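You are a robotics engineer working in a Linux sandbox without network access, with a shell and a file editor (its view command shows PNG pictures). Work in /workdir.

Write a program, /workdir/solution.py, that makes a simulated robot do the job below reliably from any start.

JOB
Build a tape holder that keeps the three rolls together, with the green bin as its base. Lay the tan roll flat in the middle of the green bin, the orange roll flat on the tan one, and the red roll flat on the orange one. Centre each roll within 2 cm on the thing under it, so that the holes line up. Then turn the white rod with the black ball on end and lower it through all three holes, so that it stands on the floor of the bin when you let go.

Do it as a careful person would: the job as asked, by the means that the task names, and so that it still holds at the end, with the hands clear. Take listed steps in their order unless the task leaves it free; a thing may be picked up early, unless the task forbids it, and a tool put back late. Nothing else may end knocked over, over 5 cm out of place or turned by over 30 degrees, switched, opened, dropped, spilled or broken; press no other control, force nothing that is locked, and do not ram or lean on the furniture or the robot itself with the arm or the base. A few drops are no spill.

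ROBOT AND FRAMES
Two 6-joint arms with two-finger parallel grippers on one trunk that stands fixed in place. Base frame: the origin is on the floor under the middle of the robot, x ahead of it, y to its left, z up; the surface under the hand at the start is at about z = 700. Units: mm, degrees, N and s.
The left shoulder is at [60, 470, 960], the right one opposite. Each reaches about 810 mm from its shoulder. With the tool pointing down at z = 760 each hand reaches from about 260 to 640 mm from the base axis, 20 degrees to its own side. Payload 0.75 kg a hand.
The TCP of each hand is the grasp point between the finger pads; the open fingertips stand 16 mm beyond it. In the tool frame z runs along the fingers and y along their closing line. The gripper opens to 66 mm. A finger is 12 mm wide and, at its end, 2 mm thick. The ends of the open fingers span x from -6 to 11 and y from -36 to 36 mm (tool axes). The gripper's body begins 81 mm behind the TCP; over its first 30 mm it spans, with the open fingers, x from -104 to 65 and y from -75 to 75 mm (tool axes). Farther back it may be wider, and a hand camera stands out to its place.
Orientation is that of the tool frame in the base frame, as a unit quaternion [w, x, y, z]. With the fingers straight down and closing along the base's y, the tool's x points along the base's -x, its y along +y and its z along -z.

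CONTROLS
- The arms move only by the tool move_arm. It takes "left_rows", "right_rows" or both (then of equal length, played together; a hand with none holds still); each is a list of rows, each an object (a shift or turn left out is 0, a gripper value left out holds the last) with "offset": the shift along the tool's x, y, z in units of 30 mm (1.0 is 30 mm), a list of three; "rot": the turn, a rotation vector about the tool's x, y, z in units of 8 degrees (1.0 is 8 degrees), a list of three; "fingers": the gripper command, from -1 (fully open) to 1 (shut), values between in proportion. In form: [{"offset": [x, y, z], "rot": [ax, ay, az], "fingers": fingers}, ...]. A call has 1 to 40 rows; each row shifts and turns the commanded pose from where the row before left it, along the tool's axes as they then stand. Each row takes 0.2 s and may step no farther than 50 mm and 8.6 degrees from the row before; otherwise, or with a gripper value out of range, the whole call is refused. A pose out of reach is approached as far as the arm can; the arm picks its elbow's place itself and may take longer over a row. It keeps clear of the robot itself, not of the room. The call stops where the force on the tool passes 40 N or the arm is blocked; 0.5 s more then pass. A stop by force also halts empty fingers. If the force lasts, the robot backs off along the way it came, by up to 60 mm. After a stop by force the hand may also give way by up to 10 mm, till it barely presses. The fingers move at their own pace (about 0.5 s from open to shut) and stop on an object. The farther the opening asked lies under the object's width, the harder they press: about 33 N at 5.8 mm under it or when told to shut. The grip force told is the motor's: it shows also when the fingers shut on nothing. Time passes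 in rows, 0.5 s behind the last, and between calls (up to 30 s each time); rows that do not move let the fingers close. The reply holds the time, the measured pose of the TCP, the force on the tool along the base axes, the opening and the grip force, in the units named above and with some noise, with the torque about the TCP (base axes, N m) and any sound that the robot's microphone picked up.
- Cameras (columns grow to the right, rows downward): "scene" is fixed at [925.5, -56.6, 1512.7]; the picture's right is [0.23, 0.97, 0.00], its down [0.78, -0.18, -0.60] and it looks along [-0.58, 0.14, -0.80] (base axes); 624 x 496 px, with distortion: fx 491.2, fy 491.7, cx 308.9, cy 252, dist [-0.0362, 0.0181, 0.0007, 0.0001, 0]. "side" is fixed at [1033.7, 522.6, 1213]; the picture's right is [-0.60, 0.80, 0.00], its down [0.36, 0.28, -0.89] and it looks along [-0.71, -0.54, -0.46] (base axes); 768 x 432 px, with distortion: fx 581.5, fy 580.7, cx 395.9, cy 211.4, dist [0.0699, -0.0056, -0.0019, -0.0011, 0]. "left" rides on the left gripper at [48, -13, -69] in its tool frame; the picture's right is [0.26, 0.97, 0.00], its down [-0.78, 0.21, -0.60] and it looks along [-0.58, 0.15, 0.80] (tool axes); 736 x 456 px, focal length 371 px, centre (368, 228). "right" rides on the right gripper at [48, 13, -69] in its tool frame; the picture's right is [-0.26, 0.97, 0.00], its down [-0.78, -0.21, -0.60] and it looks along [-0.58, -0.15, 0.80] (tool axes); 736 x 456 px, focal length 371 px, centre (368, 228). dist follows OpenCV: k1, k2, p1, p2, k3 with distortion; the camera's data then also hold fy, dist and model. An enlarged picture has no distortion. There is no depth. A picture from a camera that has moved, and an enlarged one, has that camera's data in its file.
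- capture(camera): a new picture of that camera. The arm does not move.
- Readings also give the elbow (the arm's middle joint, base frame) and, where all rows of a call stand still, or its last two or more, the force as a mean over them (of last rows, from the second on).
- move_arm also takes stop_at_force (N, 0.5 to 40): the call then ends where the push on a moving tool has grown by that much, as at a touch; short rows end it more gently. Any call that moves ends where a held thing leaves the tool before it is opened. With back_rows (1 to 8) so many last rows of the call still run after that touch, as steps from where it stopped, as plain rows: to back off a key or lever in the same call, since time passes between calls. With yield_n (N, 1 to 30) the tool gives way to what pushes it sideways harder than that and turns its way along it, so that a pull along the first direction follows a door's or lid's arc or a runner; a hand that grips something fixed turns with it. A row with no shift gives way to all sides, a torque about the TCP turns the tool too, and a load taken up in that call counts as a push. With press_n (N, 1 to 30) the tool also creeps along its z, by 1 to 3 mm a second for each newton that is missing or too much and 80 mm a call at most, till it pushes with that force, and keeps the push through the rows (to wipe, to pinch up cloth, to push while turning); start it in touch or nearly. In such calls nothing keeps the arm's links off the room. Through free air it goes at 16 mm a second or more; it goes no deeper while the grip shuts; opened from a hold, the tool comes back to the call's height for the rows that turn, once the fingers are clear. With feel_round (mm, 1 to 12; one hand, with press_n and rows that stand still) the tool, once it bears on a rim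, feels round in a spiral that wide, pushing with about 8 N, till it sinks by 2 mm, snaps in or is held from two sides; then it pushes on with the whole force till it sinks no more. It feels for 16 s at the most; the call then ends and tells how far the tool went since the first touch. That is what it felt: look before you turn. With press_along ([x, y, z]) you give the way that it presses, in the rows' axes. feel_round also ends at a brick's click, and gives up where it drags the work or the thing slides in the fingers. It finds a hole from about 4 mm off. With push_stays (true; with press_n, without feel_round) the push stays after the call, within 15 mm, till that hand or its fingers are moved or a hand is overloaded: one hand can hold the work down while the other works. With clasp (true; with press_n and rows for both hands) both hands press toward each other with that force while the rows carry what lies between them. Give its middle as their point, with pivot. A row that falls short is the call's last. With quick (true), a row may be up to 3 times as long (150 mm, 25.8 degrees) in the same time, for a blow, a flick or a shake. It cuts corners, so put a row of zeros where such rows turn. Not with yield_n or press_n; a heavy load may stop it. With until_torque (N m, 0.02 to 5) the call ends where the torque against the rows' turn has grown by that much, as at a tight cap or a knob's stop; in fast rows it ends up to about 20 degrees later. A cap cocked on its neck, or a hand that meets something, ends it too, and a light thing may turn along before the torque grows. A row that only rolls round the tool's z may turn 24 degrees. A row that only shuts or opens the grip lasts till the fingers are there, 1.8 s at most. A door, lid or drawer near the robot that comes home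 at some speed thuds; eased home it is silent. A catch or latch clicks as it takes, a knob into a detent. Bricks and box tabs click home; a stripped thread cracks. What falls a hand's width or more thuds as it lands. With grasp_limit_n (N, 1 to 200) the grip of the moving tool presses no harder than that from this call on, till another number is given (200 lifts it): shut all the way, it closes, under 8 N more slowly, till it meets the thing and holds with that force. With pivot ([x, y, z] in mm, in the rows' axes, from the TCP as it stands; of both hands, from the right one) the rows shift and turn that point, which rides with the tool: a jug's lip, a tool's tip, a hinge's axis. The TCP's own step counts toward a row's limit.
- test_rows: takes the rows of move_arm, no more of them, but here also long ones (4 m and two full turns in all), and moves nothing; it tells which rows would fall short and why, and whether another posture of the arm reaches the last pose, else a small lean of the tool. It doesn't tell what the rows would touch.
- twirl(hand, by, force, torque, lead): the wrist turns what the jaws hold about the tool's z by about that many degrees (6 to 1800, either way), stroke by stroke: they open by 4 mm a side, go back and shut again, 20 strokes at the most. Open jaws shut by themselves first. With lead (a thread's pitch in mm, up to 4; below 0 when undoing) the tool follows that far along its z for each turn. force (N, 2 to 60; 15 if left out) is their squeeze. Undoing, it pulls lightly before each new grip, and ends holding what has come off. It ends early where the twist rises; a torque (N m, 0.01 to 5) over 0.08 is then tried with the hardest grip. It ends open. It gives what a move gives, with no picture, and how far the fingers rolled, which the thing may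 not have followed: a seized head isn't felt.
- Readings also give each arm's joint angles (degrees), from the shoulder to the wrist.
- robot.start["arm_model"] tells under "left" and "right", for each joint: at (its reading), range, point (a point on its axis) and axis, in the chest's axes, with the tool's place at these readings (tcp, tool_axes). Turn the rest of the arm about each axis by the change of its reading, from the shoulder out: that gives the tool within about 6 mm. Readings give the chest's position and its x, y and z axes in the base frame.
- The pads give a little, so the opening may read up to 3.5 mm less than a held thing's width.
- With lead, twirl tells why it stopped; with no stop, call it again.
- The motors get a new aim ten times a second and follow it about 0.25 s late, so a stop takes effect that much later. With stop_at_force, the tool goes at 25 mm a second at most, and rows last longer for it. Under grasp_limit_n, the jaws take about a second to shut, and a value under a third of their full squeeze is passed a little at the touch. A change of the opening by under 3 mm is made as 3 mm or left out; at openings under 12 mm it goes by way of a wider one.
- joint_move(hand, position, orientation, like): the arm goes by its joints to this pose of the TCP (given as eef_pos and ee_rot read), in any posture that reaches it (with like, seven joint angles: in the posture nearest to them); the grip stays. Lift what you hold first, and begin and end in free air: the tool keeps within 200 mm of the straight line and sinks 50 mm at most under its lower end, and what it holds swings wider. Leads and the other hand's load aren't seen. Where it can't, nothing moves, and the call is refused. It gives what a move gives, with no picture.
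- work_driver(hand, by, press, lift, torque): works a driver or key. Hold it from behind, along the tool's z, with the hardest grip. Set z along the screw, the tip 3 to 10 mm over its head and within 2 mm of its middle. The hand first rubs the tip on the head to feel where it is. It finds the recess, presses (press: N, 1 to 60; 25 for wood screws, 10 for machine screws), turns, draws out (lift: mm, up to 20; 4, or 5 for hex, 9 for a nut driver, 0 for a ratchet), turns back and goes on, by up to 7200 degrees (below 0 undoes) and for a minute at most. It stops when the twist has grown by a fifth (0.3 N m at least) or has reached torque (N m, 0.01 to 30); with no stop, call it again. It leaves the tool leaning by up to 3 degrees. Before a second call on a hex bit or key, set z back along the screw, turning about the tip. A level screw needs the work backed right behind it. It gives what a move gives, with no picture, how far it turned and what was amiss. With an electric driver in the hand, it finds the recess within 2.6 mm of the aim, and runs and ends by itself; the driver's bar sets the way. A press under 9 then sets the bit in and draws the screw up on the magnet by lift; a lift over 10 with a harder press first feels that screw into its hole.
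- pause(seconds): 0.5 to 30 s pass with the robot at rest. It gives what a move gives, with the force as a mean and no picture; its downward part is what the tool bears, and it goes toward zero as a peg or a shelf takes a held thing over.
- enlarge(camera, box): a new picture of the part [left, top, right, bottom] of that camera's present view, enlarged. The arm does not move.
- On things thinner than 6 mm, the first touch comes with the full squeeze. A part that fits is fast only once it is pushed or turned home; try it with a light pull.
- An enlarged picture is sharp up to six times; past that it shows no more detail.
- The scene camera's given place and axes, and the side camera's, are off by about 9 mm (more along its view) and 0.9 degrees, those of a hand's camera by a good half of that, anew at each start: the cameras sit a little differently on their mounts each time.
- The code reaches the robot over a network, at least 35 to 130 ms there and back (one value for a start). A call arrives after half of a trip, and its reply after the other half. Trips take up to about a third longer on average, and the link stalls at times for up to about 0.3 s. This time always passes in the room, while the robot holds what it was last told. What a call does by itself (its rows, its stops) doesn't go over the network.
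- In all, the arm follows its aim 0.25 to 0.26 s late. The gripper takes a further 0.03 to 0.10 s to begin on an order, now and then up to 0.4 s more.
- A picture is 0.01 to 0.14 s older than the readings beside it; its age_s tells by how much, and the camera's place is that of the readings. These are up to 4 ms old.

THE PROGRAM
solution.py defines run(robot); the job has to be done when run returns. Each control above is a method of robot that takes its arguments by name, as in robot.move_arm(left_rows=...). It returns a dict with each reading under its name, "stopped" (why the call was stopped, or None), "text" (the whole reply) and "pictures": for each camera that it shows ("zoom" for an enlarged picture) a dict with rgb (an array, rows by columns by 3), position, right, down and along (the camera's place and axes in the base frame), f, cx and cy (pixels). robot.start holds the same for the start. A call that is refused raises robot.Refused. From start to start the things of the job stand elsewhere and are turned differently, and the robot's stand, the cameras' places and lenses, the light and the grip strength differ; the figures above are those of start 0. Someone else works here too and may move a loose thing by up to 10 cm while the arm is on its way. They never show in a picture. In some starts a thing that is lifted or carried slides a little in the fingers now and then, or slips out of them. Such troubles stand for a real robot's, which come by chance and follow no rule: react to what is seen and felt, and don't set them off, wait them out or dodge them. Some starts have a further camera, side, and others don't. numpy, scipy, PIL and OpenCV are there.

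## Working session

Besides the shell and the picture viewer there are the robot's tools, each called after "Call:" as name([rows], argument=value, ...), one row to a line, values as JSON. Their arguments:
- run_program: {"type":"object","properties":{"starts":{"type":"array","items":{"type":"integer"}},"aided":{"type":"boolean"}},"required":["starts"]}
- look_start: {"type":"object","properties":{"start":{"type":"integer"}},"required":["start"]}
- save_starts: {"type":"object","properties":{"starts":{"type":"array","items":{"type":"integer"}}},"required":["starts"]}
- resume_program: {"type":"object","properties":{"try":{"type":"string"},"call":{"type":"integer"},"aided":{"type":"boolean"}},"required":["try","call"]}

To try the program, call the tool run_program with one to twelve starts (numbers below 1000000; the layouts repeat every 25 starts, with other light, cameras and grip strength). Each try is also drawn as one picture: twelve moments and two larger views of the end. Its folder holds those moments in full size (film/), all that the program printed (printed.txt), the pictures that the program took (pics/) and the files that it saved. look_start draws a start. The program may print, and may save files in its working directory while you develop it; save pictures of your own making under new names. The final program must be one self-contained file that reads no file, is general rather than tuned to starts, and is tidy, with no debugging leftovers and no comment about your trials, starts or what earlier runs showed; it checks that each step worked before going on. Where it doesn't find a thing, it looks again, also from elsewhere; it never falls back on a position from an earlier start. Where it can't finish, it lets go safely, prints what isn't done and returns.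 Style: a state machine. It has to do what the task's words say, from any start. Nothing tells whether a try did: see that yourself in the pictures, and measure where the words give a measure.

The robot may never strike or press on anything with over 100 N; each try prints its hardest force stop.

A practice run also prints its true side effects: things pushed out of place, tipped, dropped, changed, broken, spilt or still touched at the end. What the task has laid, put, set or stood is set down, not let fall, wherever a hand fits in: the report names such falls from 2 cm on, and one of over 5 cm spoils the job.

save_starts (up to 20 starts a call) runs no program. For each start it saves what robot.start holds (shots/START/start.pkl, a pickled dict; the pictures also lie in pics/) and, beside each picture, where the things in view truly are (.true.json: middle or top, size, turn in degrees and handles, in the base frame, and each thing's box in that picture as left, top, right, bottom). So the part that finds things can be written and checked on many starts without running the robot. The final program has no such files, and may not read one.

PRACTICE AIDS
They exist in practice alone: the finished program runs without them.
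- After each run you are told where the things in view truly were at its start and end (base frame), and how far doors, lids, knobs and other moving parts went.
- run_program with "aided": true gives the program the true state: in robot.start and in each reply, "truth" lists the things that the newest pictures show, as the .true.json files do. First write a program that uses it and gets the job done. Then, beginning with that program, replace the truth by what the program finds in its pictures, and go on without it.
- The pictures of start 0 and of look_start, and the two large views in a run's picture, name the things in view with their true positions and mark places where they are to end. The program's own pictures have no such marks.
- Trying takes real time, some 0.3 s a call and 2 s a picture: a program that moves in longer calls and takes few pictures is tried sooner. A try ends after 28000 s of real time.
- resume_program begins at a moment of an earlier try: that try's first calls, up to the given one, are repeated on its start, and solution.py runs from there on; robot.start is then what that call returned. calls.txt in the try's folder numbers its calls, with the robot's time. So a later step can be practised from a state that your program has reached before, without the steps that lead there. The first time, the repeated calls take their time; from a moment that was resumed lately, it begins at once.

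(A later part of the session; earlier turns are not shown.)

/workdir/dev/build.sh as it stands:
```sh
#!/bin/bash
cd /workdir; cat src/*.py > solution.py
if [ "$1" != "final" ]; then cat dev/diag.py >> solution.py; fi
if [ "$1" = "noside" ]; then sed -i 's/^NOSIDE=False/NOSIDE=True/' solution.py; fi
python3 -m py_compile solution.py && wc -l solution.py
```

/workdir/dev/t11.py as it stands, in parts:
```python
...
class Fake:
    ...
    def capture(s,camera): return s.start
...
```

Call:
run_program(starts=[212,213,214,215,216,217,218,219,220,221,222,223])

```text
start 212: the program ran to its end; ended at 267 s after 232 calls; force stops 0; side effects: none; picture: runs/026_start212/film.png
truly, at the start (base frame, mm): tape roll middle [374.0, 233.0, 724.0], turned -12.0 degrees; first green parts bin top [380.0, -44.0, 706.0], turned -90.0 degrees; marking tape roll middle [397.0, -245.0, 725.0], turned -76.0 degrees; warning tape roll middle [541.0, -88.0, 724.0], turned -177.0 degrees; downrod middle [580.0, 131.0, 721.0], turned 166.0 degrees; parts bin middle [380.0, -44.0, 730.0], turned -90.0 degrees; tape measure middle [750.0, -244.0, 733.0], turned -90.0 degrees
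truly, at the end (base frame, mm): tape roll middle [375.0, -39.0, 730.0], turned 91.0 degrees; marking tape roll middle [379.0, -40.0, 779.0], turned -125.0 degrees; warning tape roll middle [378.0, -38.0, 828.0], turned -164.0 degrees; downrod middle [379.0, -36.0, 806.0], turned 77.0 degrees
Trouble in APPROACH: the left hand's camera doesn't show the tan roll where it was
The tape holder is built.

start 213: the program ran to its end; ended at 254 s after 234 calls; force stops 0; side effects: none; picture: runs/026_start213/film.png
truly, at the start (base frame, mm): tape roll middle [367.0, 306.0, 724.0], turned -157.0 degrees; first green parts bin top [380.0, 71.0, 706.0], turned -90.0 degrees; marking tape roll middle [443.0, -215.0, 725.0], turned -70.0 degrees; warning tape roll middle [554.0, 13.0, 724.0], turned -151.0 degrees; downrod middle [613.0, 279.0, 721.0], turned -145.0 degrees; parts bin middle [380.0, 71.0, 730.0], turned -90.0 degrees; tape measure middle [750.0, -129.0, 733.0], turned -90.0 degrees
truly, at the end (base frame, mm): tape roll middle [386.0, 72.0, 730.0], turned -162.0 degrees; marking tape roll middle [383.0, 73.0, 779.0], turned -162.0 degrees; warning tape roll middle [386.0, 72.0, 828.0], turned 174.0 degrees; downrod middle [386.0, 73.0, 806.0], turned -37.0 degrees
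Trouble in APPROACH: the left hand's camera doesn't show the tan roll where it was
The tape holder is built.

start 214: the program ran to its end; ended at 493 s after 453 calls; force stops 0; side effects: none; picture: runs/026_start214/film.png
truly, at the start (base frame, mm): tape roll middle [412.0, 281.0, 724.0], turned 153.0 degrees; first green parts bin top [420.0, 57.0, 706.0], turned -1.0 degrees; marking tape roll middle [411.0, -166.0, 725.0], turned 84.0 degrees; warning tape roll middle [587.0, -120.0, 724.0], turned 143.0 degrees; downrod middle [615.0, 233.0, 721.0], turned 61.0 degrees; parts bin middle [420.0, 57.0, 730.0], turned -1.0 degrees
truly, at the end (base frame, mm): tape roll middle [420.0, 60.0, 730.0], turned -1.0 degrees; marking tape roll middle [421.0, 58.0, 779.0], turned 144.0 degrees; warning tape roll middle [425.0, 60.0, 828.0], turned 123.0 degrees; downrod middle [422.0, 58.0, 806.0], turned 160.0 degrees
Trouble in APPROACH: the right hand's camera doesn't show the orange roll where it was
Trouble in CARRY: the right arm was stopped in row 1 (right hand): the held thing left the tool; the commanded pose is now the measured one
Trouble in LOWER: the rod has caught on something
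Trouble in LOWER: the rod doesn't follow the hand down
Trouble in ALIGN: the rod isn't seen in the fingers
Trouble in RECOVER: the rod isn't seen in the fingers
The tape holder is built.

start 215: the program ran to its end; ended at 423 s after 296 calls; force stops 0; side effects: pk tape was dropped, not set down; tape roll was let fall 7 cm into its place; picture: runs/026_start215/film.png
truly, at the start (base frame, mm): tape roll middle [378.0, 328.0, 724.0], turned 91.0 degrees; first green parts bin top [489.0, 41.0, 706.0], turned -171.0 degrees; marking tape roll middle [355.0, -197.0, 725.0], turned 121.0 degrees; warning tape roll middle [579.0, -148.0, 724.0], turned 17.0 degrees; downrod middle [547.0, 303.0, 721.0], turned 160.0 degrees; parts bin middle [489.0, 41.0, 730.0], turned -171.0 degrees; tape measure middle [750.0, -182.0, 733.0], turned -90.0 degrees
truly, at the end (base frame, mm): tape roll middle [485.0, 50.0, 730.0], turned -1.0 degrees; marking tape roll middle [484.0, 48.0, 779.0], turned -73.0 degrees; warning tape roll middle [484.0, 49.0, 828.0], turned -18.0 degrees; downrod middle [484.0, 49.0, 806.0], turned -1.0 degrees
Trouble in CARRY: the left arm was stopped in row 22 (left hand): the held thing left the tool; the commanded pose is now the measured one
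Trouble in CARRY: the right arm was stopped in row 14 (right hand): the held thing left the tool; the commanded pose is now the measured one
The tape holder is built.

start 216: the program ran to its end; ended at 313 s after 259 calls; force stops 0; side effects: none; picture: runs/026_start216/film.png
truly, at the start (base frame, mm): tape roll middle [378.0, 346.0, 724.0], turned 67.0 degrees; first green parts bin top [337.0, 43.0, 706.0], turned 77.0 degrees; marking tape roll middle [392.0, -187.0, 725.0], turned -18.0 degrees; warning tape roll middle [583.0, -249.0, 724.0], turned -119.0 degrees; downrod middle [618.0, 190.0, 721.0], turned -71.0 degrees; parts bin middle [337.0, 43.0, 730.0], turned 77.0 degrees
truly, at the end (base frame, mm): tape roll middle [333.0, 43.0, 730.0], turned -66.0 degrees; marking tape roll middle [337.0, 43.0, 779.0], turned -102.0 degrees; warning tape roll middle [335.0, 42.0, 828.0], turned -74.0 degrees; downrod middle [328.0, 44.0, 806.0], turned 150.0 degrees
truly, parts that move: front side flap of the ninth fan carton turns from 0 (shut) to 194 (open) degrees: 194 at the start, 194 to 194 on the way, 194 at the end
The tape holder is built.

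start 217: the program ran to its end; ended at 335 s after 294 calls; force stops 0; side effects: none; picture: runs/026_start217/film.png
truly, at the start (base frame, mm): tape roll middle [390.0, 288.0, 724.0], turned 100.0 degrees; first green parts bin top [368.0, 17.0, 706.0], turned -10.0 degrees; marking tape roll middle [365.0, -192.0, 725.0], turned 147.0 degrees; warning tape roll middle [586.0, -176.0, 724.0], turned 38.0 degrees; downrod middle [556.0, 221.0, 721.0], turned 52.0 degrees; parts bin middle [368.0, 17.0, 730.0], turned -10.0 degrees; tape measure middle [750.0, -173.0, 733.0], turned -90.0 degrees
truly, at the end (base frame, mm): tape roll middle [370.0, 21.0, 730.0], turned 98.0 degrees; marking tape roll middle [369.0, 19.0, 779.0], turned -10.0 degrees; warning tape roll middle [370.0, 22.0, 828.0], turned 63.0 degrees; downrod middle [370.0, 21.0, 806.0], turned 119.0 degrees
Trouble in APPROACH: the left hand's camera doesn't show the rod where it was
Trouble in LIFT: the left arm was stopped in row 4 (left hand): the held thing left the tool; the commanded pose is now the measured one
The tape holder is built.

start 218: the program ran to its end; ended at 260 s after 220 calls; force stops 0; side effects: none; picture: runs/026_start218/film.png
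truly, at the start (base frame, mm): tape roll middle [353.0, 296.0, 724.0], turned 106.0 degrees; first green parts bin top [370.0, 84.0, 706.0], turned -99.0 degrees; marking tape roll middle [374.0, -132.0, 725.0], turned 115.0 degrees; warning tape roll middle [584.0, -211.0, 724.0], turned -167.0 degrees; downrod middle [544.0, 306.0, 721.0], turned 27.0 degrees; parts bin middle [370.0, 84.0, 730.0], turned -99.0 degrees; tape measure middle [750.0, -134.0, 733.0], turned -90.0 degrees
truly, at the end (base frame, mm): tape roll middle [362.0, 85.0, 730.0], turned 9.0 degrees; marking tape roll middle [361.0, 85.0, 779.0], turned 9.0 degrees; warning tape roll middle [361.0, 86.0, 828.0], turned 175.0 degrees; downrod middle [362.0, 85.0, 806.0], turned 167.0 degrees
The tape holder is built.

start 219: the program ran to its end; ended at 478 s after 411 calls; force stops 0; side effects: none; picture: runs/026_start219/film.png
truly, at the start (base frame, mm): tape roll middle [398.0, 150.0, 724.0], turned -10.0 degrees; first green parts bin top [367.0, -51.0, 706.0], turned 4.0 degrees; marking tape roll middle [358.0, -229.0, 725.0], turned -4.0 degrees; warning tape roll middle [548.0, -337.0, 724.0], turned -125.0 degrees; downrod middle [578.0, 28.0, 721.0], turned 4.0 degrees; parts bin middle [367.0, -51.0, 730.0], turned 4.0 degrees; tape measure middle [750.0, -262.0, 733.0], turned -90.0 degrees
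truly, at the end (base frame, mm): tape roll middle [366.0, -47.0, 730.0], turned 110.0 degrees; marking tape roll middle [368.0, -49.0, 779.0], turned 3.0 degrees; warning tape roll middle [366.0, -49.0, 828.0], turned -111.0 degrees; downrod middle [362.0, -50.0, 806.0], turned -180.0 degrees
Trouble in APPROACH: the right hand's camera doesn't show the orange roll where it was
Trouble in LOWER: the rod has caught on something
Trouble in LOWER: the rod has caught on something
Trouble in LOWER: the rod doesn't follow the hand down
The tape holder is built.

start 220: the program ran to its end; ended at 231 s after 210 calls; force stops 0; side effects: none; picture: runs/026_start220/film.png
truly, at the start (base frame, mm): tape roll middle [318.0, 326.0, 724.0], turned -93.0 degrees; first green parts bin top [318.0, 108.0, 706.0], turned -169.0 degrees; marking tape roll middle [310.0, -180.0, 725.0], turned 41.0 degrees; warning tape roll middle [505.0, -56.0, 724.0], turned -142.0 degrees; downrod middle [533.0, 297.0, 721.0], turned 19.0 degrees; parts bin middle [318.0, 108.0, 730.0], turned -169.0 degrees; tape measure middle [700.0, -107.0, 733.0], turned -90.0 degrees
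truly, at the end (base frame, mm): tape roll middle [316.0, 113.0, 730.0], turned -97.0 degrees; marking tape roll middle [316.0, 109.0, 779.0], turned -168.0 degrees; warning tape roll middle [318.0, 111.0, 828.0], turned -113.0 degrees; downrod middle [314.0, 112.0, 806.0], turned 168.0 degrees; parts bin middle [318.0, 111.0, 730.0], turned -170.0 degrees
The tape holder is built.

start 221: the program ran to its end; ended at 287 s after 264 calls; force stops 0; side effects: none; picture: runs/026_start221/film.png
truly, at the start (base frame, mm): tape roll middle [351.0, 218.0, 724.0], turned 104.0 degrees; first green parts bin top [348.0, 50.0, 706.0], turned -90.0 degrees; marking tape roll middle [362.0, -125.0, 725.0], turned 8.0 degrees; warning tape roll middle [527.0, -233.0, 724.0], turned 31.0 degrees; downrod middle [603.0, 230.0, 721.0], turned -145.0 degrees; parts bin middle [348.0, 50.0, 730.0], turned -90.0 degrees
truly, at the end (base frame, mm): tape roll middle [340.0, 44.0, 730.0], turned 19.0 degrees; marking tape roll middle [340.0, 44.0, 779.0], turned -88.0 degrees; warning tape roll middle [340.0, 43.0, 828.0], turned -56.0 degrees; downrod middle [338.0, 48.0, 806.0], turned 180.0 degrees
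Trouble in APPROACH: the right hand's camera doesn't show the orange roll where it was
Trouble in LOWER: the rod has caught on something
The tape holder is built.

start 222: the program ran to its end; ended at 420 s after 335 calls; force stops 1, the hardest at 40 N; side effects: none; picture: runs/026_start222/film.png
truly, at the start (base frame, mm): tape roll middle [346.0, 248.0, 724.0], turned 154.0 degrees; first green parts bin top [403.0, -4.0, 706.0], turned -179.0 degrees; marking tape roll middle [307.0, -153.0, 725.0], turned 169.0 degrees; warning tape roll middle [577.0, -253.0, 724.0], turned 74.0 degrees; downrod middle [559.0, 91.0, 721.0], turned -99.0 degrees; parts bin middle [403.0, -4.0, 730.0], turned -179.0 degrees
truly, at the end (base frame, mm): tape roll middle [400.0, 1.0, 730.0], turned -36.0 degrees; marking tape roll middle [402.0, -1.0, 779.0], turned 0.0 degrees; warning tape roll middle [399.0, 0.0, 828.0], turned 105.0 degrees; downrod middle [401.0, -1.0, 806.0], turned 26.0 degrees
Trouble in CARRY: the left arm was stopped in row 12 (left hand): the held thing left the tool; the commanded pose is now the measured one
Trouble in GRASP: the left arm was stopped in row 2 (left hand): the force on the tool passed its limit at 40 N (the readings are from after the stop); the commanded pose is now the measured one
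Trouble in GRASP: the fingers don't get round the rod
Trouble in LIFT: the left arm was stopped in row 13 (left hand): the held thing left the tool; the commanded pose is now the measured one
Trouble in UPEND: the left arm was stopped in row 24 (left hand): the held thing left the tool; the commanded pose is now the measured one
The tape holder is built.

start 223: the program ran to its end; ended at 276 s after 244 calls; force stops 0; side effects: none; picture: runs/026_start223/film.png
truly, at the start (base frame, mm): tape roll middle [434.0, 119.0, 724.0], turned 91.0 degrees; first green parts bin top [430.0, -62.0, 706.0], turned -90.0 degrees; marking tape roll middle [391.0, -242.0, 725.0], turned -2.0 degrees; warning tape roll middle [550.0, -263.0, 724.0], turned 98.0 degrees; downrod middle [614.0, 161.0, 721.0], turned 142.0 degrees; parts bin middle [430.0, -62.0, 730.0], turned -90.0 degrees
truly, at the end (base frame, mm): tape roll middle [427.0, -61.0, 730.0], turned 18.0 degrees; first green parts bin top [428.0, -62.0, 706.0], turned -89.0 degrees; marking tape roll middle [430.0, -60.0, 779.0], turned -90.0 degrees; warning tape roll middle [428.0, -62.0, 828.0], turned 170.0 degrees; downrod middle [432.0, -64.0, 806.0], turned 10.0 degrees
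Trouble in APPROACH: the left hand's camera doesn't show the tan roll where it was
The tape holder is built.
```

View /workdir/runs/026_start215/film.png

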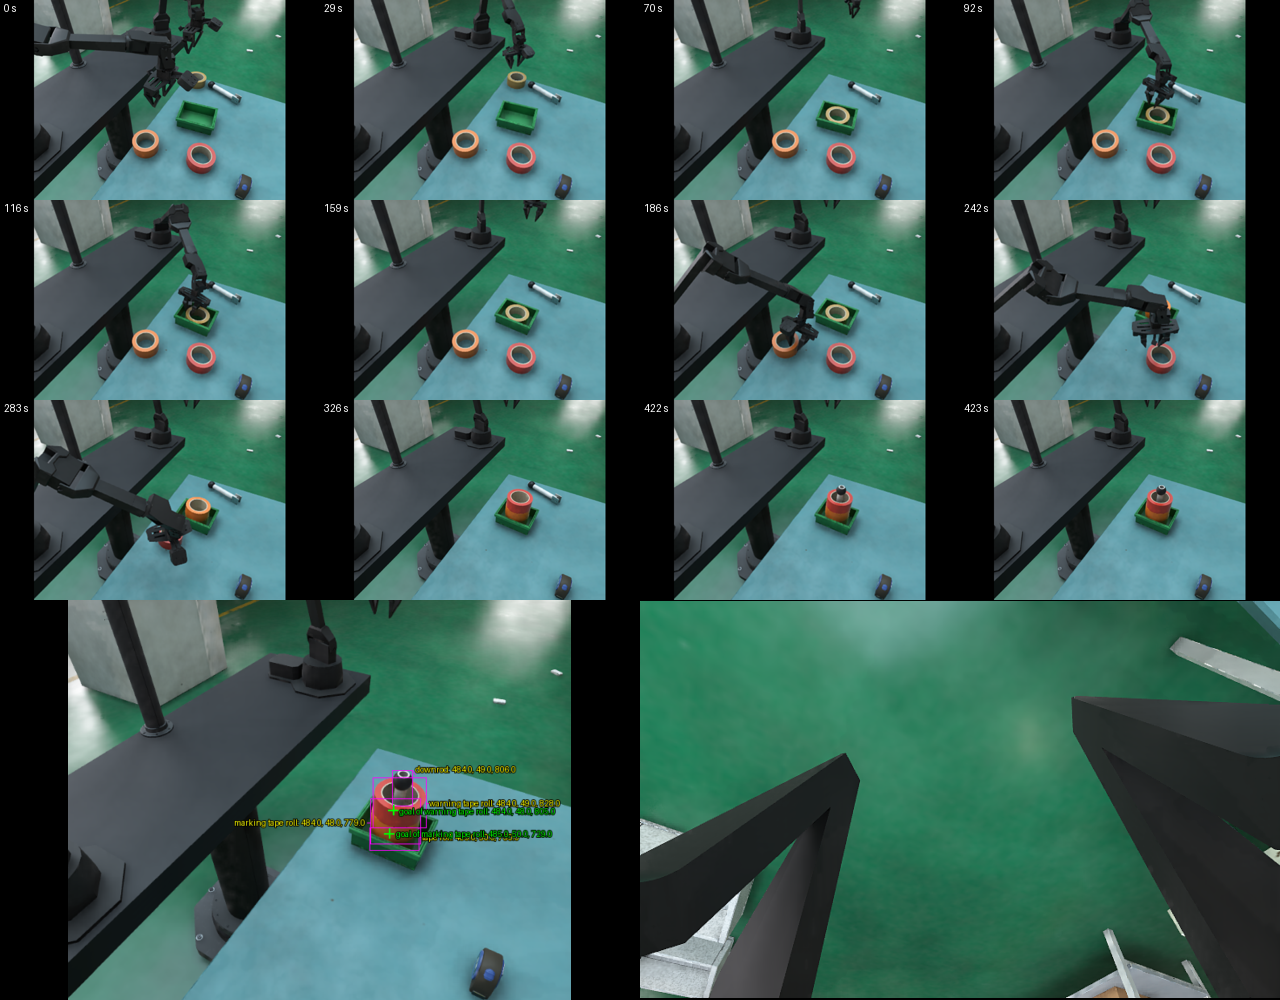

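```bash
cd /workdir && ls runs/026_start215 runs/026_start215/film; cut -c1-220 runs/026_start215/calls.txt | sed -n 1,130p
```

```text
runs/026_start215:
calls.txt
film
film.png
pics
printed.txt
solution.py

runs/026_start215/film:
00_0s.png
01_29s.png
02_70s.png
03_92s.png
04_116s.png
05_159s.png
06_186s.png
07_242s.png
08_283s.png
09_326s.png
10_422s.png
11_423s.png
1 8.6 s move_arm
2 16.4 s move_arm
3 16.5 s capture
4 16.6 s capture
5 18.7 s enlarge
6 18.8 s enlarge
7 18.9 s enlarge
8 19.0 s enlarge
9 19.1 s enlarge
10 19.2 s enlarge
11 19.3 s enlarge
12 19.4 s enlarge
13 19.6 s enlarge
14 19.6 s enlarge
15 29.2 s move_arm
16 29.2 s capture
17 29.4 s capture
18 30.3 s enlarge
19 30.4 s enlarge
20 30.7 s enlarge
21 30.8 s enlarge
22 31.0 s capture
23 33.2 s move_arm
24 33.3 s capture
25 35.4 s move_arm
26 35.4 s capture
27 37.2 s move_arm
28 39.0 s move_arm
29 41.0 s move_arm
30 42.0 s move_arm
31 43.9 s move_arm
32 46.9 s move_arm
33 47.9 s move_arm
34 48.9 s move_arm
35 50.3 s move_arm
36 50.4 s capture
37 57.0 s move_arm
38 57.9 s move_arm
39 58.9 s move_arm
40 60.9 s move_arm
41 69.9 s move_arm
42 72.7 s move_arm
43 72.8 s enlarge
44 72.9 s enlarge
45 74.0 s capture
46 74.0 s capture
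47 83.5 s move_arm
48 86.3 s move_arm
49 86.4 s capture
50 86.5 s capture
51 87.2 s enlarge
52 87.2 s enlarge
53 87.5 s capture
54 89.2 s move_arm
55 89.3 s capture
56 90.6 s move_arm
57 91.6 s move_arm
58 93.4 s move_arm
59 93.5 s capture
60 94.7 s move_arm
61 95.7 s move_arm
62 97.2 s move_arm
63 99.2 s move_arm
64 100.2 s move_arm
65 101.2 s move_arm
66 102.2 s move_arm
67 103.2 s move_arm
68 104.8 s move_arm
69 108.4 s move_arm
70 109.4 s move_arm
71 110.4 s move_arm
72 111.4 s move_arm
73 113.3 s move_arm
74 114.9 s move_arm
75 115.9 s move_arm
76 117.7 s move_arm
77 120.1 s move_arm
78 121.1 s move_arm
79 122.7 s move_arm
80 122.8 s capture
81 126.7 s move_arm
82 126.8 s capture
83 126.9 s capture
84 128.4 s enlarge
85 128.5 s enlarge
86 128.6 s enlarge
87 128.7 s enlarge
88 130.0 s enlarge
89 130.1 s enlarge
90 130.4 s capture
91 131.4 s enlarge
92 131.6 s enlarge
93 134.4 s move_arm
94 134.5 s capture
95 135.5 s enlarge
96 135.6 s enlarge
97 140.3 s move_arm
98 140.4 s capture
99 141.5 s enlarge
100 141.6 s enlarge
101 143.8 s move_arm
102 143.9 s capture
103 144.9 s enlarge
104 145.0 s enlarge
105 147.2 s move_arm
106 149.2 s move_arm
107 149.3 s capture
108 149.4 s enlarge
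109 149.5 s enlarge
110 158.8 s move_arm
111 161.7 s move_arm
112 161.7 s enlarge
113 161.8 s enlarge
114 162.1 s capture
115 162.2 s capture
116 175.1 s move_arm
117 175.2 s capture
118 175.3 s capture
119 175.9 s capture
120 178.0 s move_arm
121 178.1 s capture
122 180.1 s move_arm
123 180.2 s capture
124 181.5 s move_arm
125 182.5 s move_arm
126 183.5 s move_arm
127 186.3 s move_arm
128 187.3 s move_arm
129 188.7 s move_arm
130 188.8 s capture
```

```bash
cd /workdir && cat dev/pics.py; ls runs/026_start215/pics | sed -n 1,140p | tr '\n' ' '
```

```text
"""pics.py RUN cols scale call call ...  -> /tmp/m.png"""
from replay import *
P=Player('/workdir/runs/'+sys.argv[1]);ims=[];labels=[]
for n in map(int,sys.argv[4:]):
    for (k,name),f in P.files.items():
        if k==n: ims.append(cv2.imread(f));labels.append(f'{n} {name}')
mont(ims,int(sys.argv[2]),'/tmp/m.png',labels,float(sys.argv[3]))
000_left.json 000_left.png 000_right.json 000_right.png 000_scene.json 000_scene.png 000_side.json 000_side.png 005_scene.json 005_scene.png 006_side.json 006_side.png 007_zoom.json 007_zoom.png 008_zoom.json 008_zoom.png 009_zoom.json 009_zoom.png 010_zoom.json 010_zoom.png 011_zoom.json 011_zoom.png 012_zoom.json 012_zoom.png 013_zoom.json 013_zoom.png 014_zoom.json 014_zoom.png 015_zoom.json 015_zoom.png 016_zoom.json 016_zoom.png 019_scene.json 019_scene.png 020_side.json 020_side.png 021_zoom.json 021_zoom.png 022_zoom.json 022_zoom.png 023_zoom.json 023_zoom.png 024_zoom.json 024_zoom.png 025_left.json 025_left.png 027_left.json 027_left.png 030_left.json 030_left.png 042_left.json 042_left.png 051_zoom.json 051_zoom.png 052_zoom.json 052_zoom.png 053_scene.json 053_scene.png 054_side.json 054_side.png 058_scene.json 058_scene.png 059_side.json 059_side.png 060_zoom.json 060_zoom.png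 061_zoom.json 061_zoom.png 062_left.json 062_left.png 064_left.json 064_left.png 069_left.json 069_left.png 095_left.json 095_left.png 097_scene.json 097_scene.png 098_side.json 098_side.png 099_zoom.json 099_zoom.png 100_zoom.json 100_zoom.png 101_zoom.json 101_zoom.png 102_zoom.json 102_zoom.png 103_zoom.json 103_zoom.png 104_zoom.json 104_zoom.png 105_left.json 105_left.png 106_zoom.json 106_zoom.png 107_zoom.json 107_zoom.png 110_left.json 110_left.png 111_zoom.json 111_zoom.png 112_zoom.json 112_zoom.png 114_left.json 114_left.png 115_zoom.json 115_zoom.png 116_zoom.json 116_zoom.png 119_left.json 119_left.png 120_zoom.json 120_zoom.png 121_zoom.json 121_zoom.png 125_left.json 125_left.png 126_zoom.json 126_zoom.png 127_zoom.json 127_zoom.png 131_zoom.json 131_zoom.png 132_zoom.json 132_zoom.png 133_scene.json 133_scene.png 134_side.json 134_side.png 137_scene.json 137_scene.png 138_side.json 138_side.png 139_right.json 139_right.png 141_right.json 141_right.png 143_right.json 143_right.png 
```

```bash
cd /workdir && cat > dev/pv.py <<'E'
"""pv.py RUN cols width picnumber... -> /tmp/m.png (by the pictures' own numbers)"""
import sys,glob,cv2,numpy as np
run,cols,w=sys.argv[1],int(sys.argv[2]),int(sys.argv[3]);h=int(w*0.72);ims=[]
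for n in sys.argv[4:]:
    for f in sorted(glob.glob(f'/workdir/runs/{run}/pics/{int(n):03d}_*.png')):
        im=cv2.imread(f);s=min(w/im.shape[1],h/im.shape[0]);im=cv2.resize(im,None,fx=s,fy=s,interpolation=cv2.INTER_AREA)
        c=np.zeros((h,w,3),np.uint8);c[:im.shape[0],:im.shape[1]]=im[:h,:w]
        cv2.putText(c,f.split('/')[-1][:-4],(4,16),0,0.55,(0,255,255),2);ims.append(c)
while len(ims)%cols: ims.append(np.zeros_like(ims[0]))
cv2.imwrite('/tmp/m.png',np.vstack([np.hstack(ims[i:i+cols]) for i in range(0,len(ims),cols)]))
E
python3 dev/pv.py 026_start215 4 360 42 51 52 69 95 107 112 116 121 119 127 132
```

```text
(no output)
```

View /tmp/m.png

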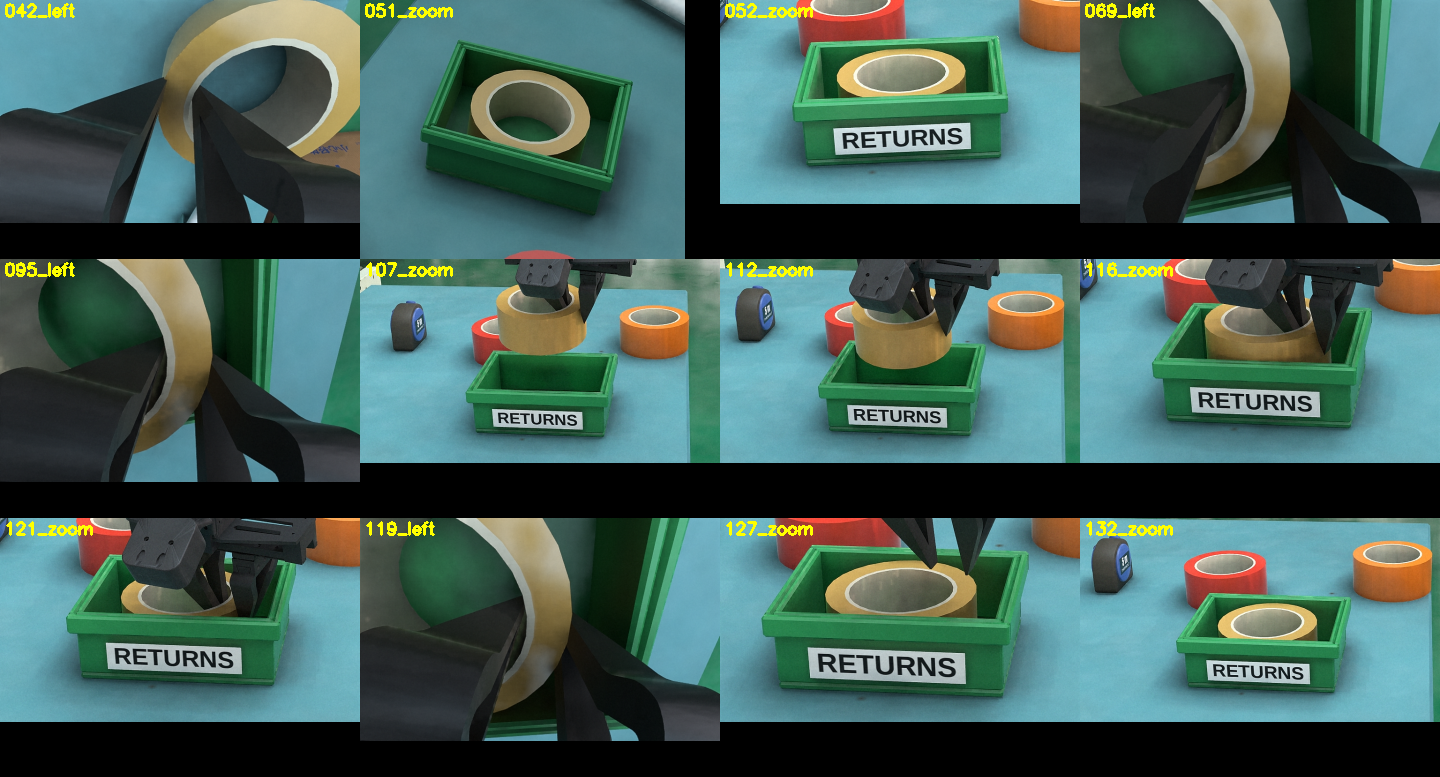

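```bash
cd /workdir && cp solution.py old/final_026.py && cat > solution.py <<'E'
def run(robot):
    s=robot.start
    print(sorted(s.keys()), list(s.get('pictures',{}).keys()))
    print(s['text'][:1500])
    for t in s.get('truth') or []: print(t['name'],t['centre'],t.get('tilt'),t.get('yaw'))
    r=robot.capture(camera='scene')
    for t in r.get('truth') or []: print(t['name'],t['centre'],t.get('tilt'),t.get('yaw'))
    robot.capture(camera='left');robot.capture(camera='side')
E
```

```text
(no output)
```

Call:
resume_program(try="026_start215", call=37, aided=true)

```text
start 215: the program crashed; ended at 57 s after 0 calls; force stops 0; side effects: pk tape was dropped, not set down; tape roll was let fall 9 cm into its place; picture: runs/027_start215/film.png
truly, at the start (base frame, mm): tape roll middle [378.0, 328.0, 724.0], turned 91.0 degrees; first green parts bin top [489.0, 41.0, 706.0], turned -171.0 degrees; marking tape roll middle [355.0, -197.0, 725.0], turned 121.0 degrees; warning tape roll middle [579.0, -148.0, 724.0], turned 17.0 degrees; downrod middle [547.0, 303.0, 721.0], turned 160.0 degrees; parts bin middle [489.0, 41.0, 730.0], turned -171.0 degrees; tape measure middle [750.0, -182.0, 733.0], turned -90.0 degrees
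truly, at the end (base frame, mm): tape roll middle [492.0, 38.0, 730.0], turned 8.0 degrees; first green parts bin top [490.0, 40.0, 706.0], turned -171.0 degrees; marking tape roll middle [355.0, -197.0, 725.0], turned 121.0 degrees; warning tape roll middle [579.0, -148.0, 724.0], turned 17.0 degrees; downrod middle [547.0, 303.0, 721.0], turned 160.0 degrees; parts bin middle [490.0, 40.0, 730.0], turned -171.0 degrees; tape measure middle [750.0, -182.0, 733.0], turned -90.0 degrees
['arm_model', 'chest axes', 'chest position', "left joints allow a turn about the tool's z of", 'left_ee_rot', 'left_eef_pos', 'left_elbow', 'left_force', 'left_grip_force', 'left_joint angles', 'left_moment', 'left_width', 'pictures', 'right_ee_rot', 'right_eef_pos', 'right_elbow', 'right_force', 'right_grip_force', 'right_joint angles', 'right_moment', 'right_width', 'stopped', 'stopped in row 22 (left hand)', 'text', 'time', 'truth'] []
time: 57.0
left_eef_pos: [442.4, 56.9, 865.5]
left_ee_rot: [0.057, 0.759, 0.647, -0.044]
left_force: [-2.7, 2.2, 0.2]
left_moment: [-0.11, 0.01, 0.01]
left_width: 0.0
left_grip_force: 26.2
left_joint angles: [45.2, 43.7, 0.0, 60.4, 5.9, 69.9, -55.7]
left_elbow: [235.8, 291.9, 1136.1]
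right_eef_pos: [247.9, -657.2, 1001.6]
right_ee_rot: [0.006, 0.383, 0.924, 0.009]
right_force: [4.1, -3.1, 3.1]
right_moment: [0.25, 0.28, -0.02]
right_width: 66.0
right_grip_force: 0.0
right_joint angles: [-45.7, -16.7, 0.0, 118.8, 1.2, 77.6, -1.0]
right_elbow: [40.0, -449.1, 1263.9]
left joints allow a turn about the tool's z of: [120.0, -230.0]
chest position: [-0.1, -0.1, 960.0]
chest axes: [[1.0, 0.0, 0.0], [0.0, 1.0, 0.0], [0.0, 0.0, 1.0]]
stopped in row 22 (left hand): the held thing left the tool; the commanded pose is now the measured one
tape roll [492.0, 38.0, 730.0] 0 8.0
Traceback (most recent call last):
  File "solution.py", line 5, in run
    for t in s.get('truth') or []: print(t['name'],t['centre'],t.get('tilt'),t.get('yaw'))
                                                   ~^^^^^^^^^^
KeyError: 'centre'
```

```bash
cd /workdir && cat > solution.py <<'E'
def run(robot):
    s=robot.start
    print({k:s.get(k) for k in ('time','left_width','left_eef_pos','left_grip_force')})
    r=robot.capture(camera='scene')
    for t in r.get('truth') or []:
        if t['name']=='tape roll': print(t['name'],t['centre'],t.get('tilt'),t.get('yaw'))
E
```

```text
(no output)
```

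Call:
resume_program(try="026_start215", call=56, aided=true)

```text
start 215: the program ran to its end; ended at 91 s after 1 calls; force stops 0; side effects: pk tape was dropped, not set down; tape roll was let fall 9 cm into its place; picture: runs/028_start215/film.png
truly, at the start (base frame, mm): tape roll middle [378.0, 328.0, 724.0], turned 91.0 degrees; first green parts bin top [489.0, 41.0, 706.0], turned -171.0 degrees; marking tape roll middle [355.0, -197.0, 725.0], turned 121.0 degrees; warning tape roll middle [579.0, -148.0, 724.0], turned 17.0 degrees; downrod middle [547.0, 303.0, 721.0], turned 160.0 degrees; parts bin middle [489.0, 41.0, 730.0], turned -171.0 degrees; tape measure middle [750.0, -182.0, 733.0], turned -90.0 degrees
truly, at the end (base frame, mm): tape roll middle [489.0, 41.0, 730.0], turned 11.0 degrees; marking tape roll middle [355.0, -197.0, 725.0], turned 121.0 degrees; warning tape roll middle [579.0, -148.0, 724.0], turned 17.0 degrees; downrod middle [547.0, 303.0, 721.0], turned 160.0 degrees; parts bin middle [489.0, 43.0, 730.0], turned -171.0 degrees; tape measure middle [750.0, -182.0, 733.0], turned -90.0 degrees
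{'time': 91.0, 'left_width': 29.8, 'left_eef_pos': [453.5, 63.2, 780.0], 'left_grip_force': 0.1}
tape roll [489.0, 41.0, 730.0] 0 11.0
```

Call:
resume_program(try="026_start215", call=93, aided=true)

```text
start 215: the program ran to its end; ended at 135 s after 1 calls; force stops 0; side effects: pk tape is still touched; pk tape was dropped, not set down; pk tape doesn't lie flat; pk tape does not stay where it was left; tape roll was let fall 9 cm into its place; picture: runs/029_start215/film.png
truly, at the start (base frame, mm): tape roll middle [378.0, 328.0, 724.0], turned 91.0 degrees; first green parts bin top [489.0, 41.0, 706.0], turned -171.0 degrees; marking tape roll middle [355.0, -197.0, 725.0], turned 121.0 degrees; warning tape roll middle [579.0, -148.0, 724.0], turned 17.0 degrees; downrod middle [547.0, 303.0, 721.0], turned 160.0 degrees; parts bin middle [489.0, 41.0, 730.0], turned -171.0 degrees; tape measure middle [750.0, -182.0, 733.0], turned -90.0 degrees
truly, at the end (base frame, mm): tape roll middle [486.0, 45.0, 806.0], turned -5.0 degrees; first green parts bin top [482.0, 42.0, 706.0], turned 176.0 degrees; marking tape roll middle [355.0, -197.0, 725.0], turned 121.0 degrees; warning tape roll middle [579.0, -148.0, 724.0], turned 17.0 degrees; downrod middle [547.0, 303.0, 721.0], turned 160.0 degrees; parts bin middle [482.0, 42.0, 730.0], turned 176.0 degrees; tape measure middle [750.0, -182.0, 733.0], turned -90.0 degrees
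{'time': 134.9, 'left_width': 16.5, 'left_eef_pos': [444.5, 61.6, 813.7], 'left_grip_force': 33.4}
tape roll [486.0, 45.0, 806.0] 12 -5.0
```

Call:
resume_program(try="026_start215", call=111, aided=true)

```text
start 215: the program ran to its end; ended at 162 s after 1 calls; force stops 0; side effects: pk tape was dropped, not set down; tape roll was let fall 9 cm into its place; picture: runs/030_start215/film.png
truly, at the start (base frame, mm): tape roll middle [378.0, 328.0, 724.0], turned 91.0 degrees; first green parts bin top [489.0, 41.0, 706.0], turned -171.0 degrees; marking tape roll middle [355.0, -197.0, 725.0], turned 121.0 degrees; warning tape roll middle [579.0, -148.0, 724.0], turned 17.0 degrees; downrod middle [547.0, 303.0, 721.0], turned 160.0 degrees; parts bin middle [489.0, 41.0, 730.0], turned -171.0 degrees; tape measure middle [750.0, -182.0, 733.0], turned -90.0 degrees
truly, at the end (base frame, mm): tape roll middle [483.0, 45.0, 730.0], turned -4.0 degrees; first green parts bin top [482.0, 47.0, 706.0], turned 176.0 degrees; marking tape roll middle [355.0, -197.0, 725.0], turned 121.0 degrees; warning tape roll middle [579.0, -148.0, 724.0], turned 17.0 degrees; downrod middle [547.0, 303.0, 721.0], turned 160.0 degrees
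{'time': 162.3, 'left_width': 66.0, 'left_eef_pos': [159.2, 721.5, 1009.6], 'left_grip_force': 0.1}
tape roll [483.0, 45.0, 730.0] 0 -4.0
```

```bash
cd /workdir && cp old/final_026.py solution.py && for r in 214 219 221 222; do echo == $r; cat runs/026_start$r/printed.txt | cut -c1-150; ls runs/026_start$r/pics | grep png | tail -n +100 | sed 's/.png//' | grep -E 'left|right' | tr '\n' ' '; echo; done
```

```text
== 214
Trouble in APPROACH: the right hand's camera doesn't show the orange roll where it was
Trouble in CARRY: the right arm was stopped in row 1 (right hand): the held thing left the tool; the commanded pose is now the measured one
Trouble in LOWER: the rod has caught on something
Trouble in LOWER: the rod doesn't follow the hand down
Trouble in ALIGN: the rod isn't seen in the fingers
Trouble in RECOVER: the rod isn't seen in the fingers
The tape holder is built.
174_right 178_right 183_right 187_right 192_right 208_right 210_right 212_right 227_right 233_right 237_right 242_right 248_right 254_right 266_left 268_left 270_left 274_left 282_left 286_left 290_left 294_left 299_left 306_left 321_left 323_left 325_left 335_left 341_left 345_left 349_left 356_left 360_left 364_left 368_left 373_left 378_left 384_left 388_left 392_left 394_left 396_left 402_left 406_left 410_left 414_left 419_left 433_left 435_left 437_left 444_left 446_left 448_left 455_left 459_left 463_left 467_left 471_left 475_left 481_left 
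== 219
Trouble in APPROACH: the right hand's camera doesn't show the orange roll where it was
Trouble in LOWER: the rod has caught on something
Trouble in LOWER: the rod has caught on something
Trouble in LOWER: the rod doesn't follow the hand down
The tape holder is built.
162_right 164_right 170_right 176_right 180_right 184_right 189_right 194_right 209_left 211_left 213_left 216_left 222_left 226_left 231_left 238_left 251_left 253_left 255_left 261_left 263_left 268_left 272_left 279_left 285_left 289_left 293_left 297_left 301_left 309_left 315_left 319_left 323_left 328_left 332_left 339_left 344_left 350_left 354_left 358_left 363_left 367_left 373_left 389_right 391_right 393_right 399_right 402_right 407_right 411_right 415_right 419_right 423_right 428_right 435_right 
== 221
Trouble in APPROACH: the right hand's camera doesn't show the orange roll where it was
Trouble in LOWER: the rod has caught on something
The tape holder is built.
172_right 176_right 180_right 185_right 189_right 193_right 199_right 214_left 216_left 218_left 226_left 233_left 237_left 244_left 251_left 255_left 259_left 263_left 269_left 273_left 278_left 285_left 
== 222
Trouble in CARRY: the left arm was stopped in row 12 (left hand): the held thing left the tool; the commanded pose is now the measured one
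Trouble in GRASP: the left arm was stopped in row 2 (left hand): the force on the tool passed its limit at 40 N (the readings are from after the stop)
Trouble in GRASP: the fingers don't get round the rod
Trouble in LIFT: the left arm was stopped in row 13 (left hand): the held thing left the tool; the commanded pose is now the measured one
Trouble in UPEND: the left arm was stopped in row 24 (left hand): the held thing left the tool; the commanded pose is now the measured one
The tape holder is built.
160_right 166_right 181_left 183_left 185_left 192_left 210_left 212_left 214_left 233_left 235_left 237_left 258_left 260_left 262_left 281_left 283_left 285_left 308_left 310_left 312_left 321_left 328_left 332_left 336_left 341_left 346_left 351_left 356_left 
```

View /workdir/runs/026_start219/film.png

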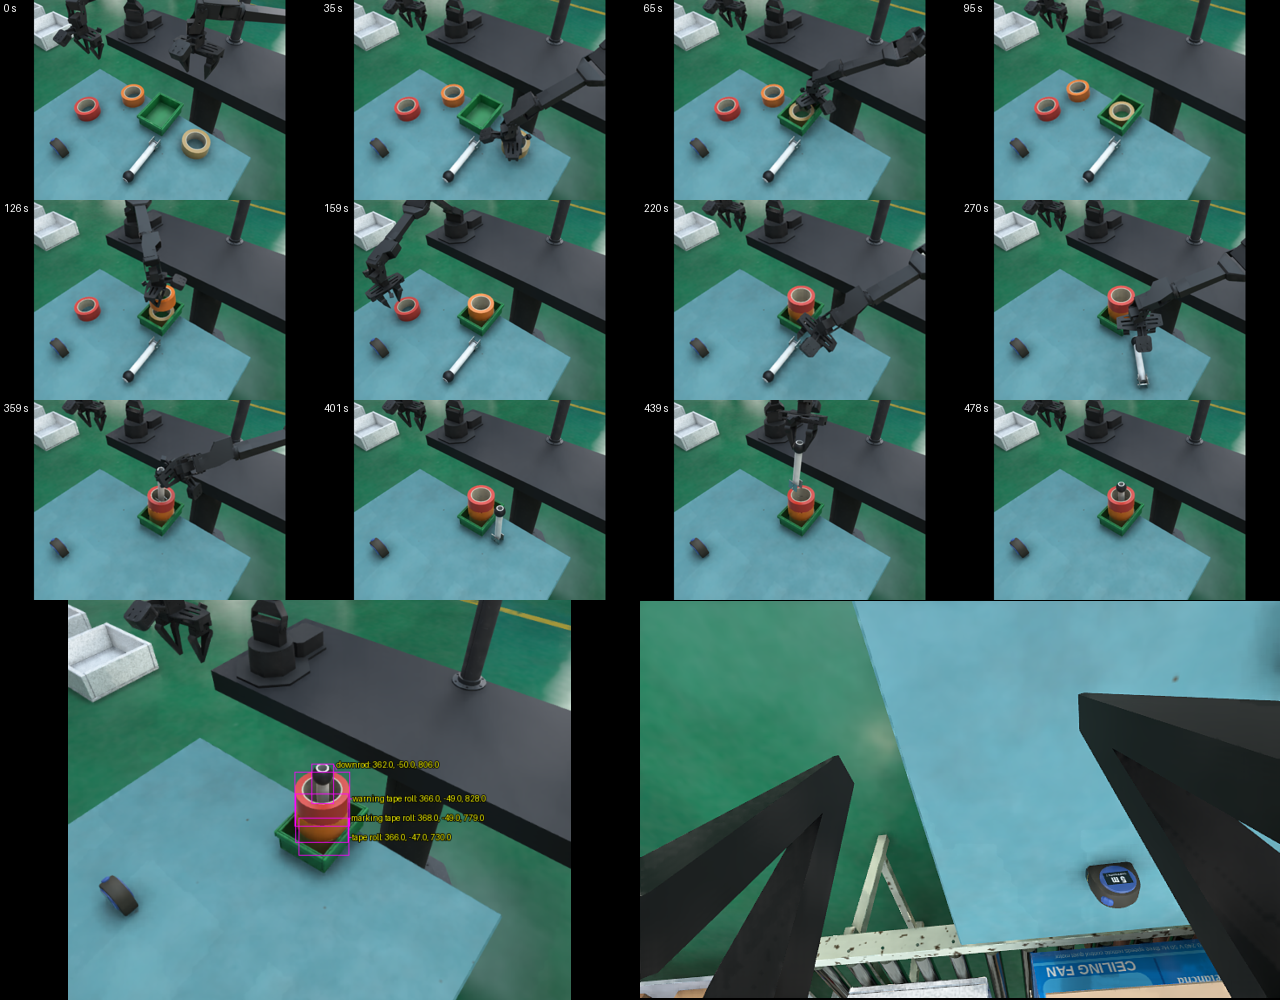

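```bash
cd /workdir && python3 dev/pv.py 026_start219 4 400 285 286 287 289 290 291 293 294 295 297 298 299 301 302 303 309
```

```text
(no output)
```

View /tmp/m.png

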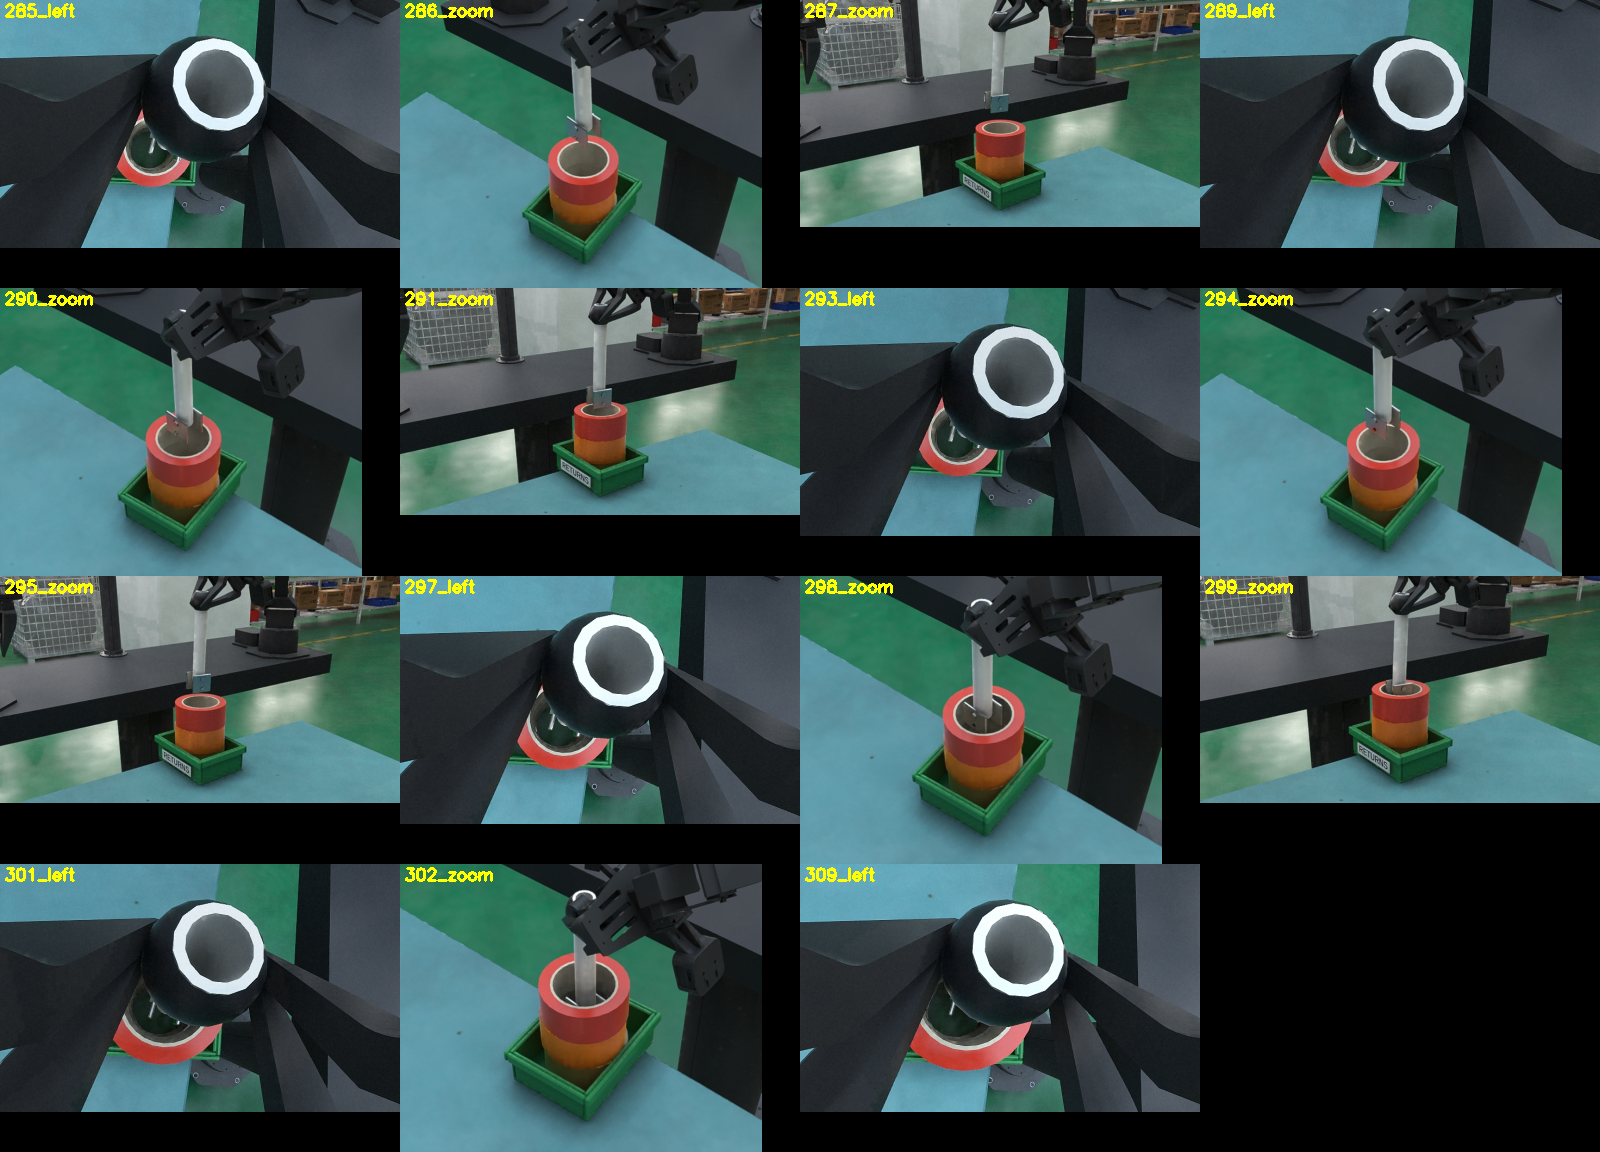

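```bash
cd /workdir && dev/build.sh
```

```text
2069 solution.py
```

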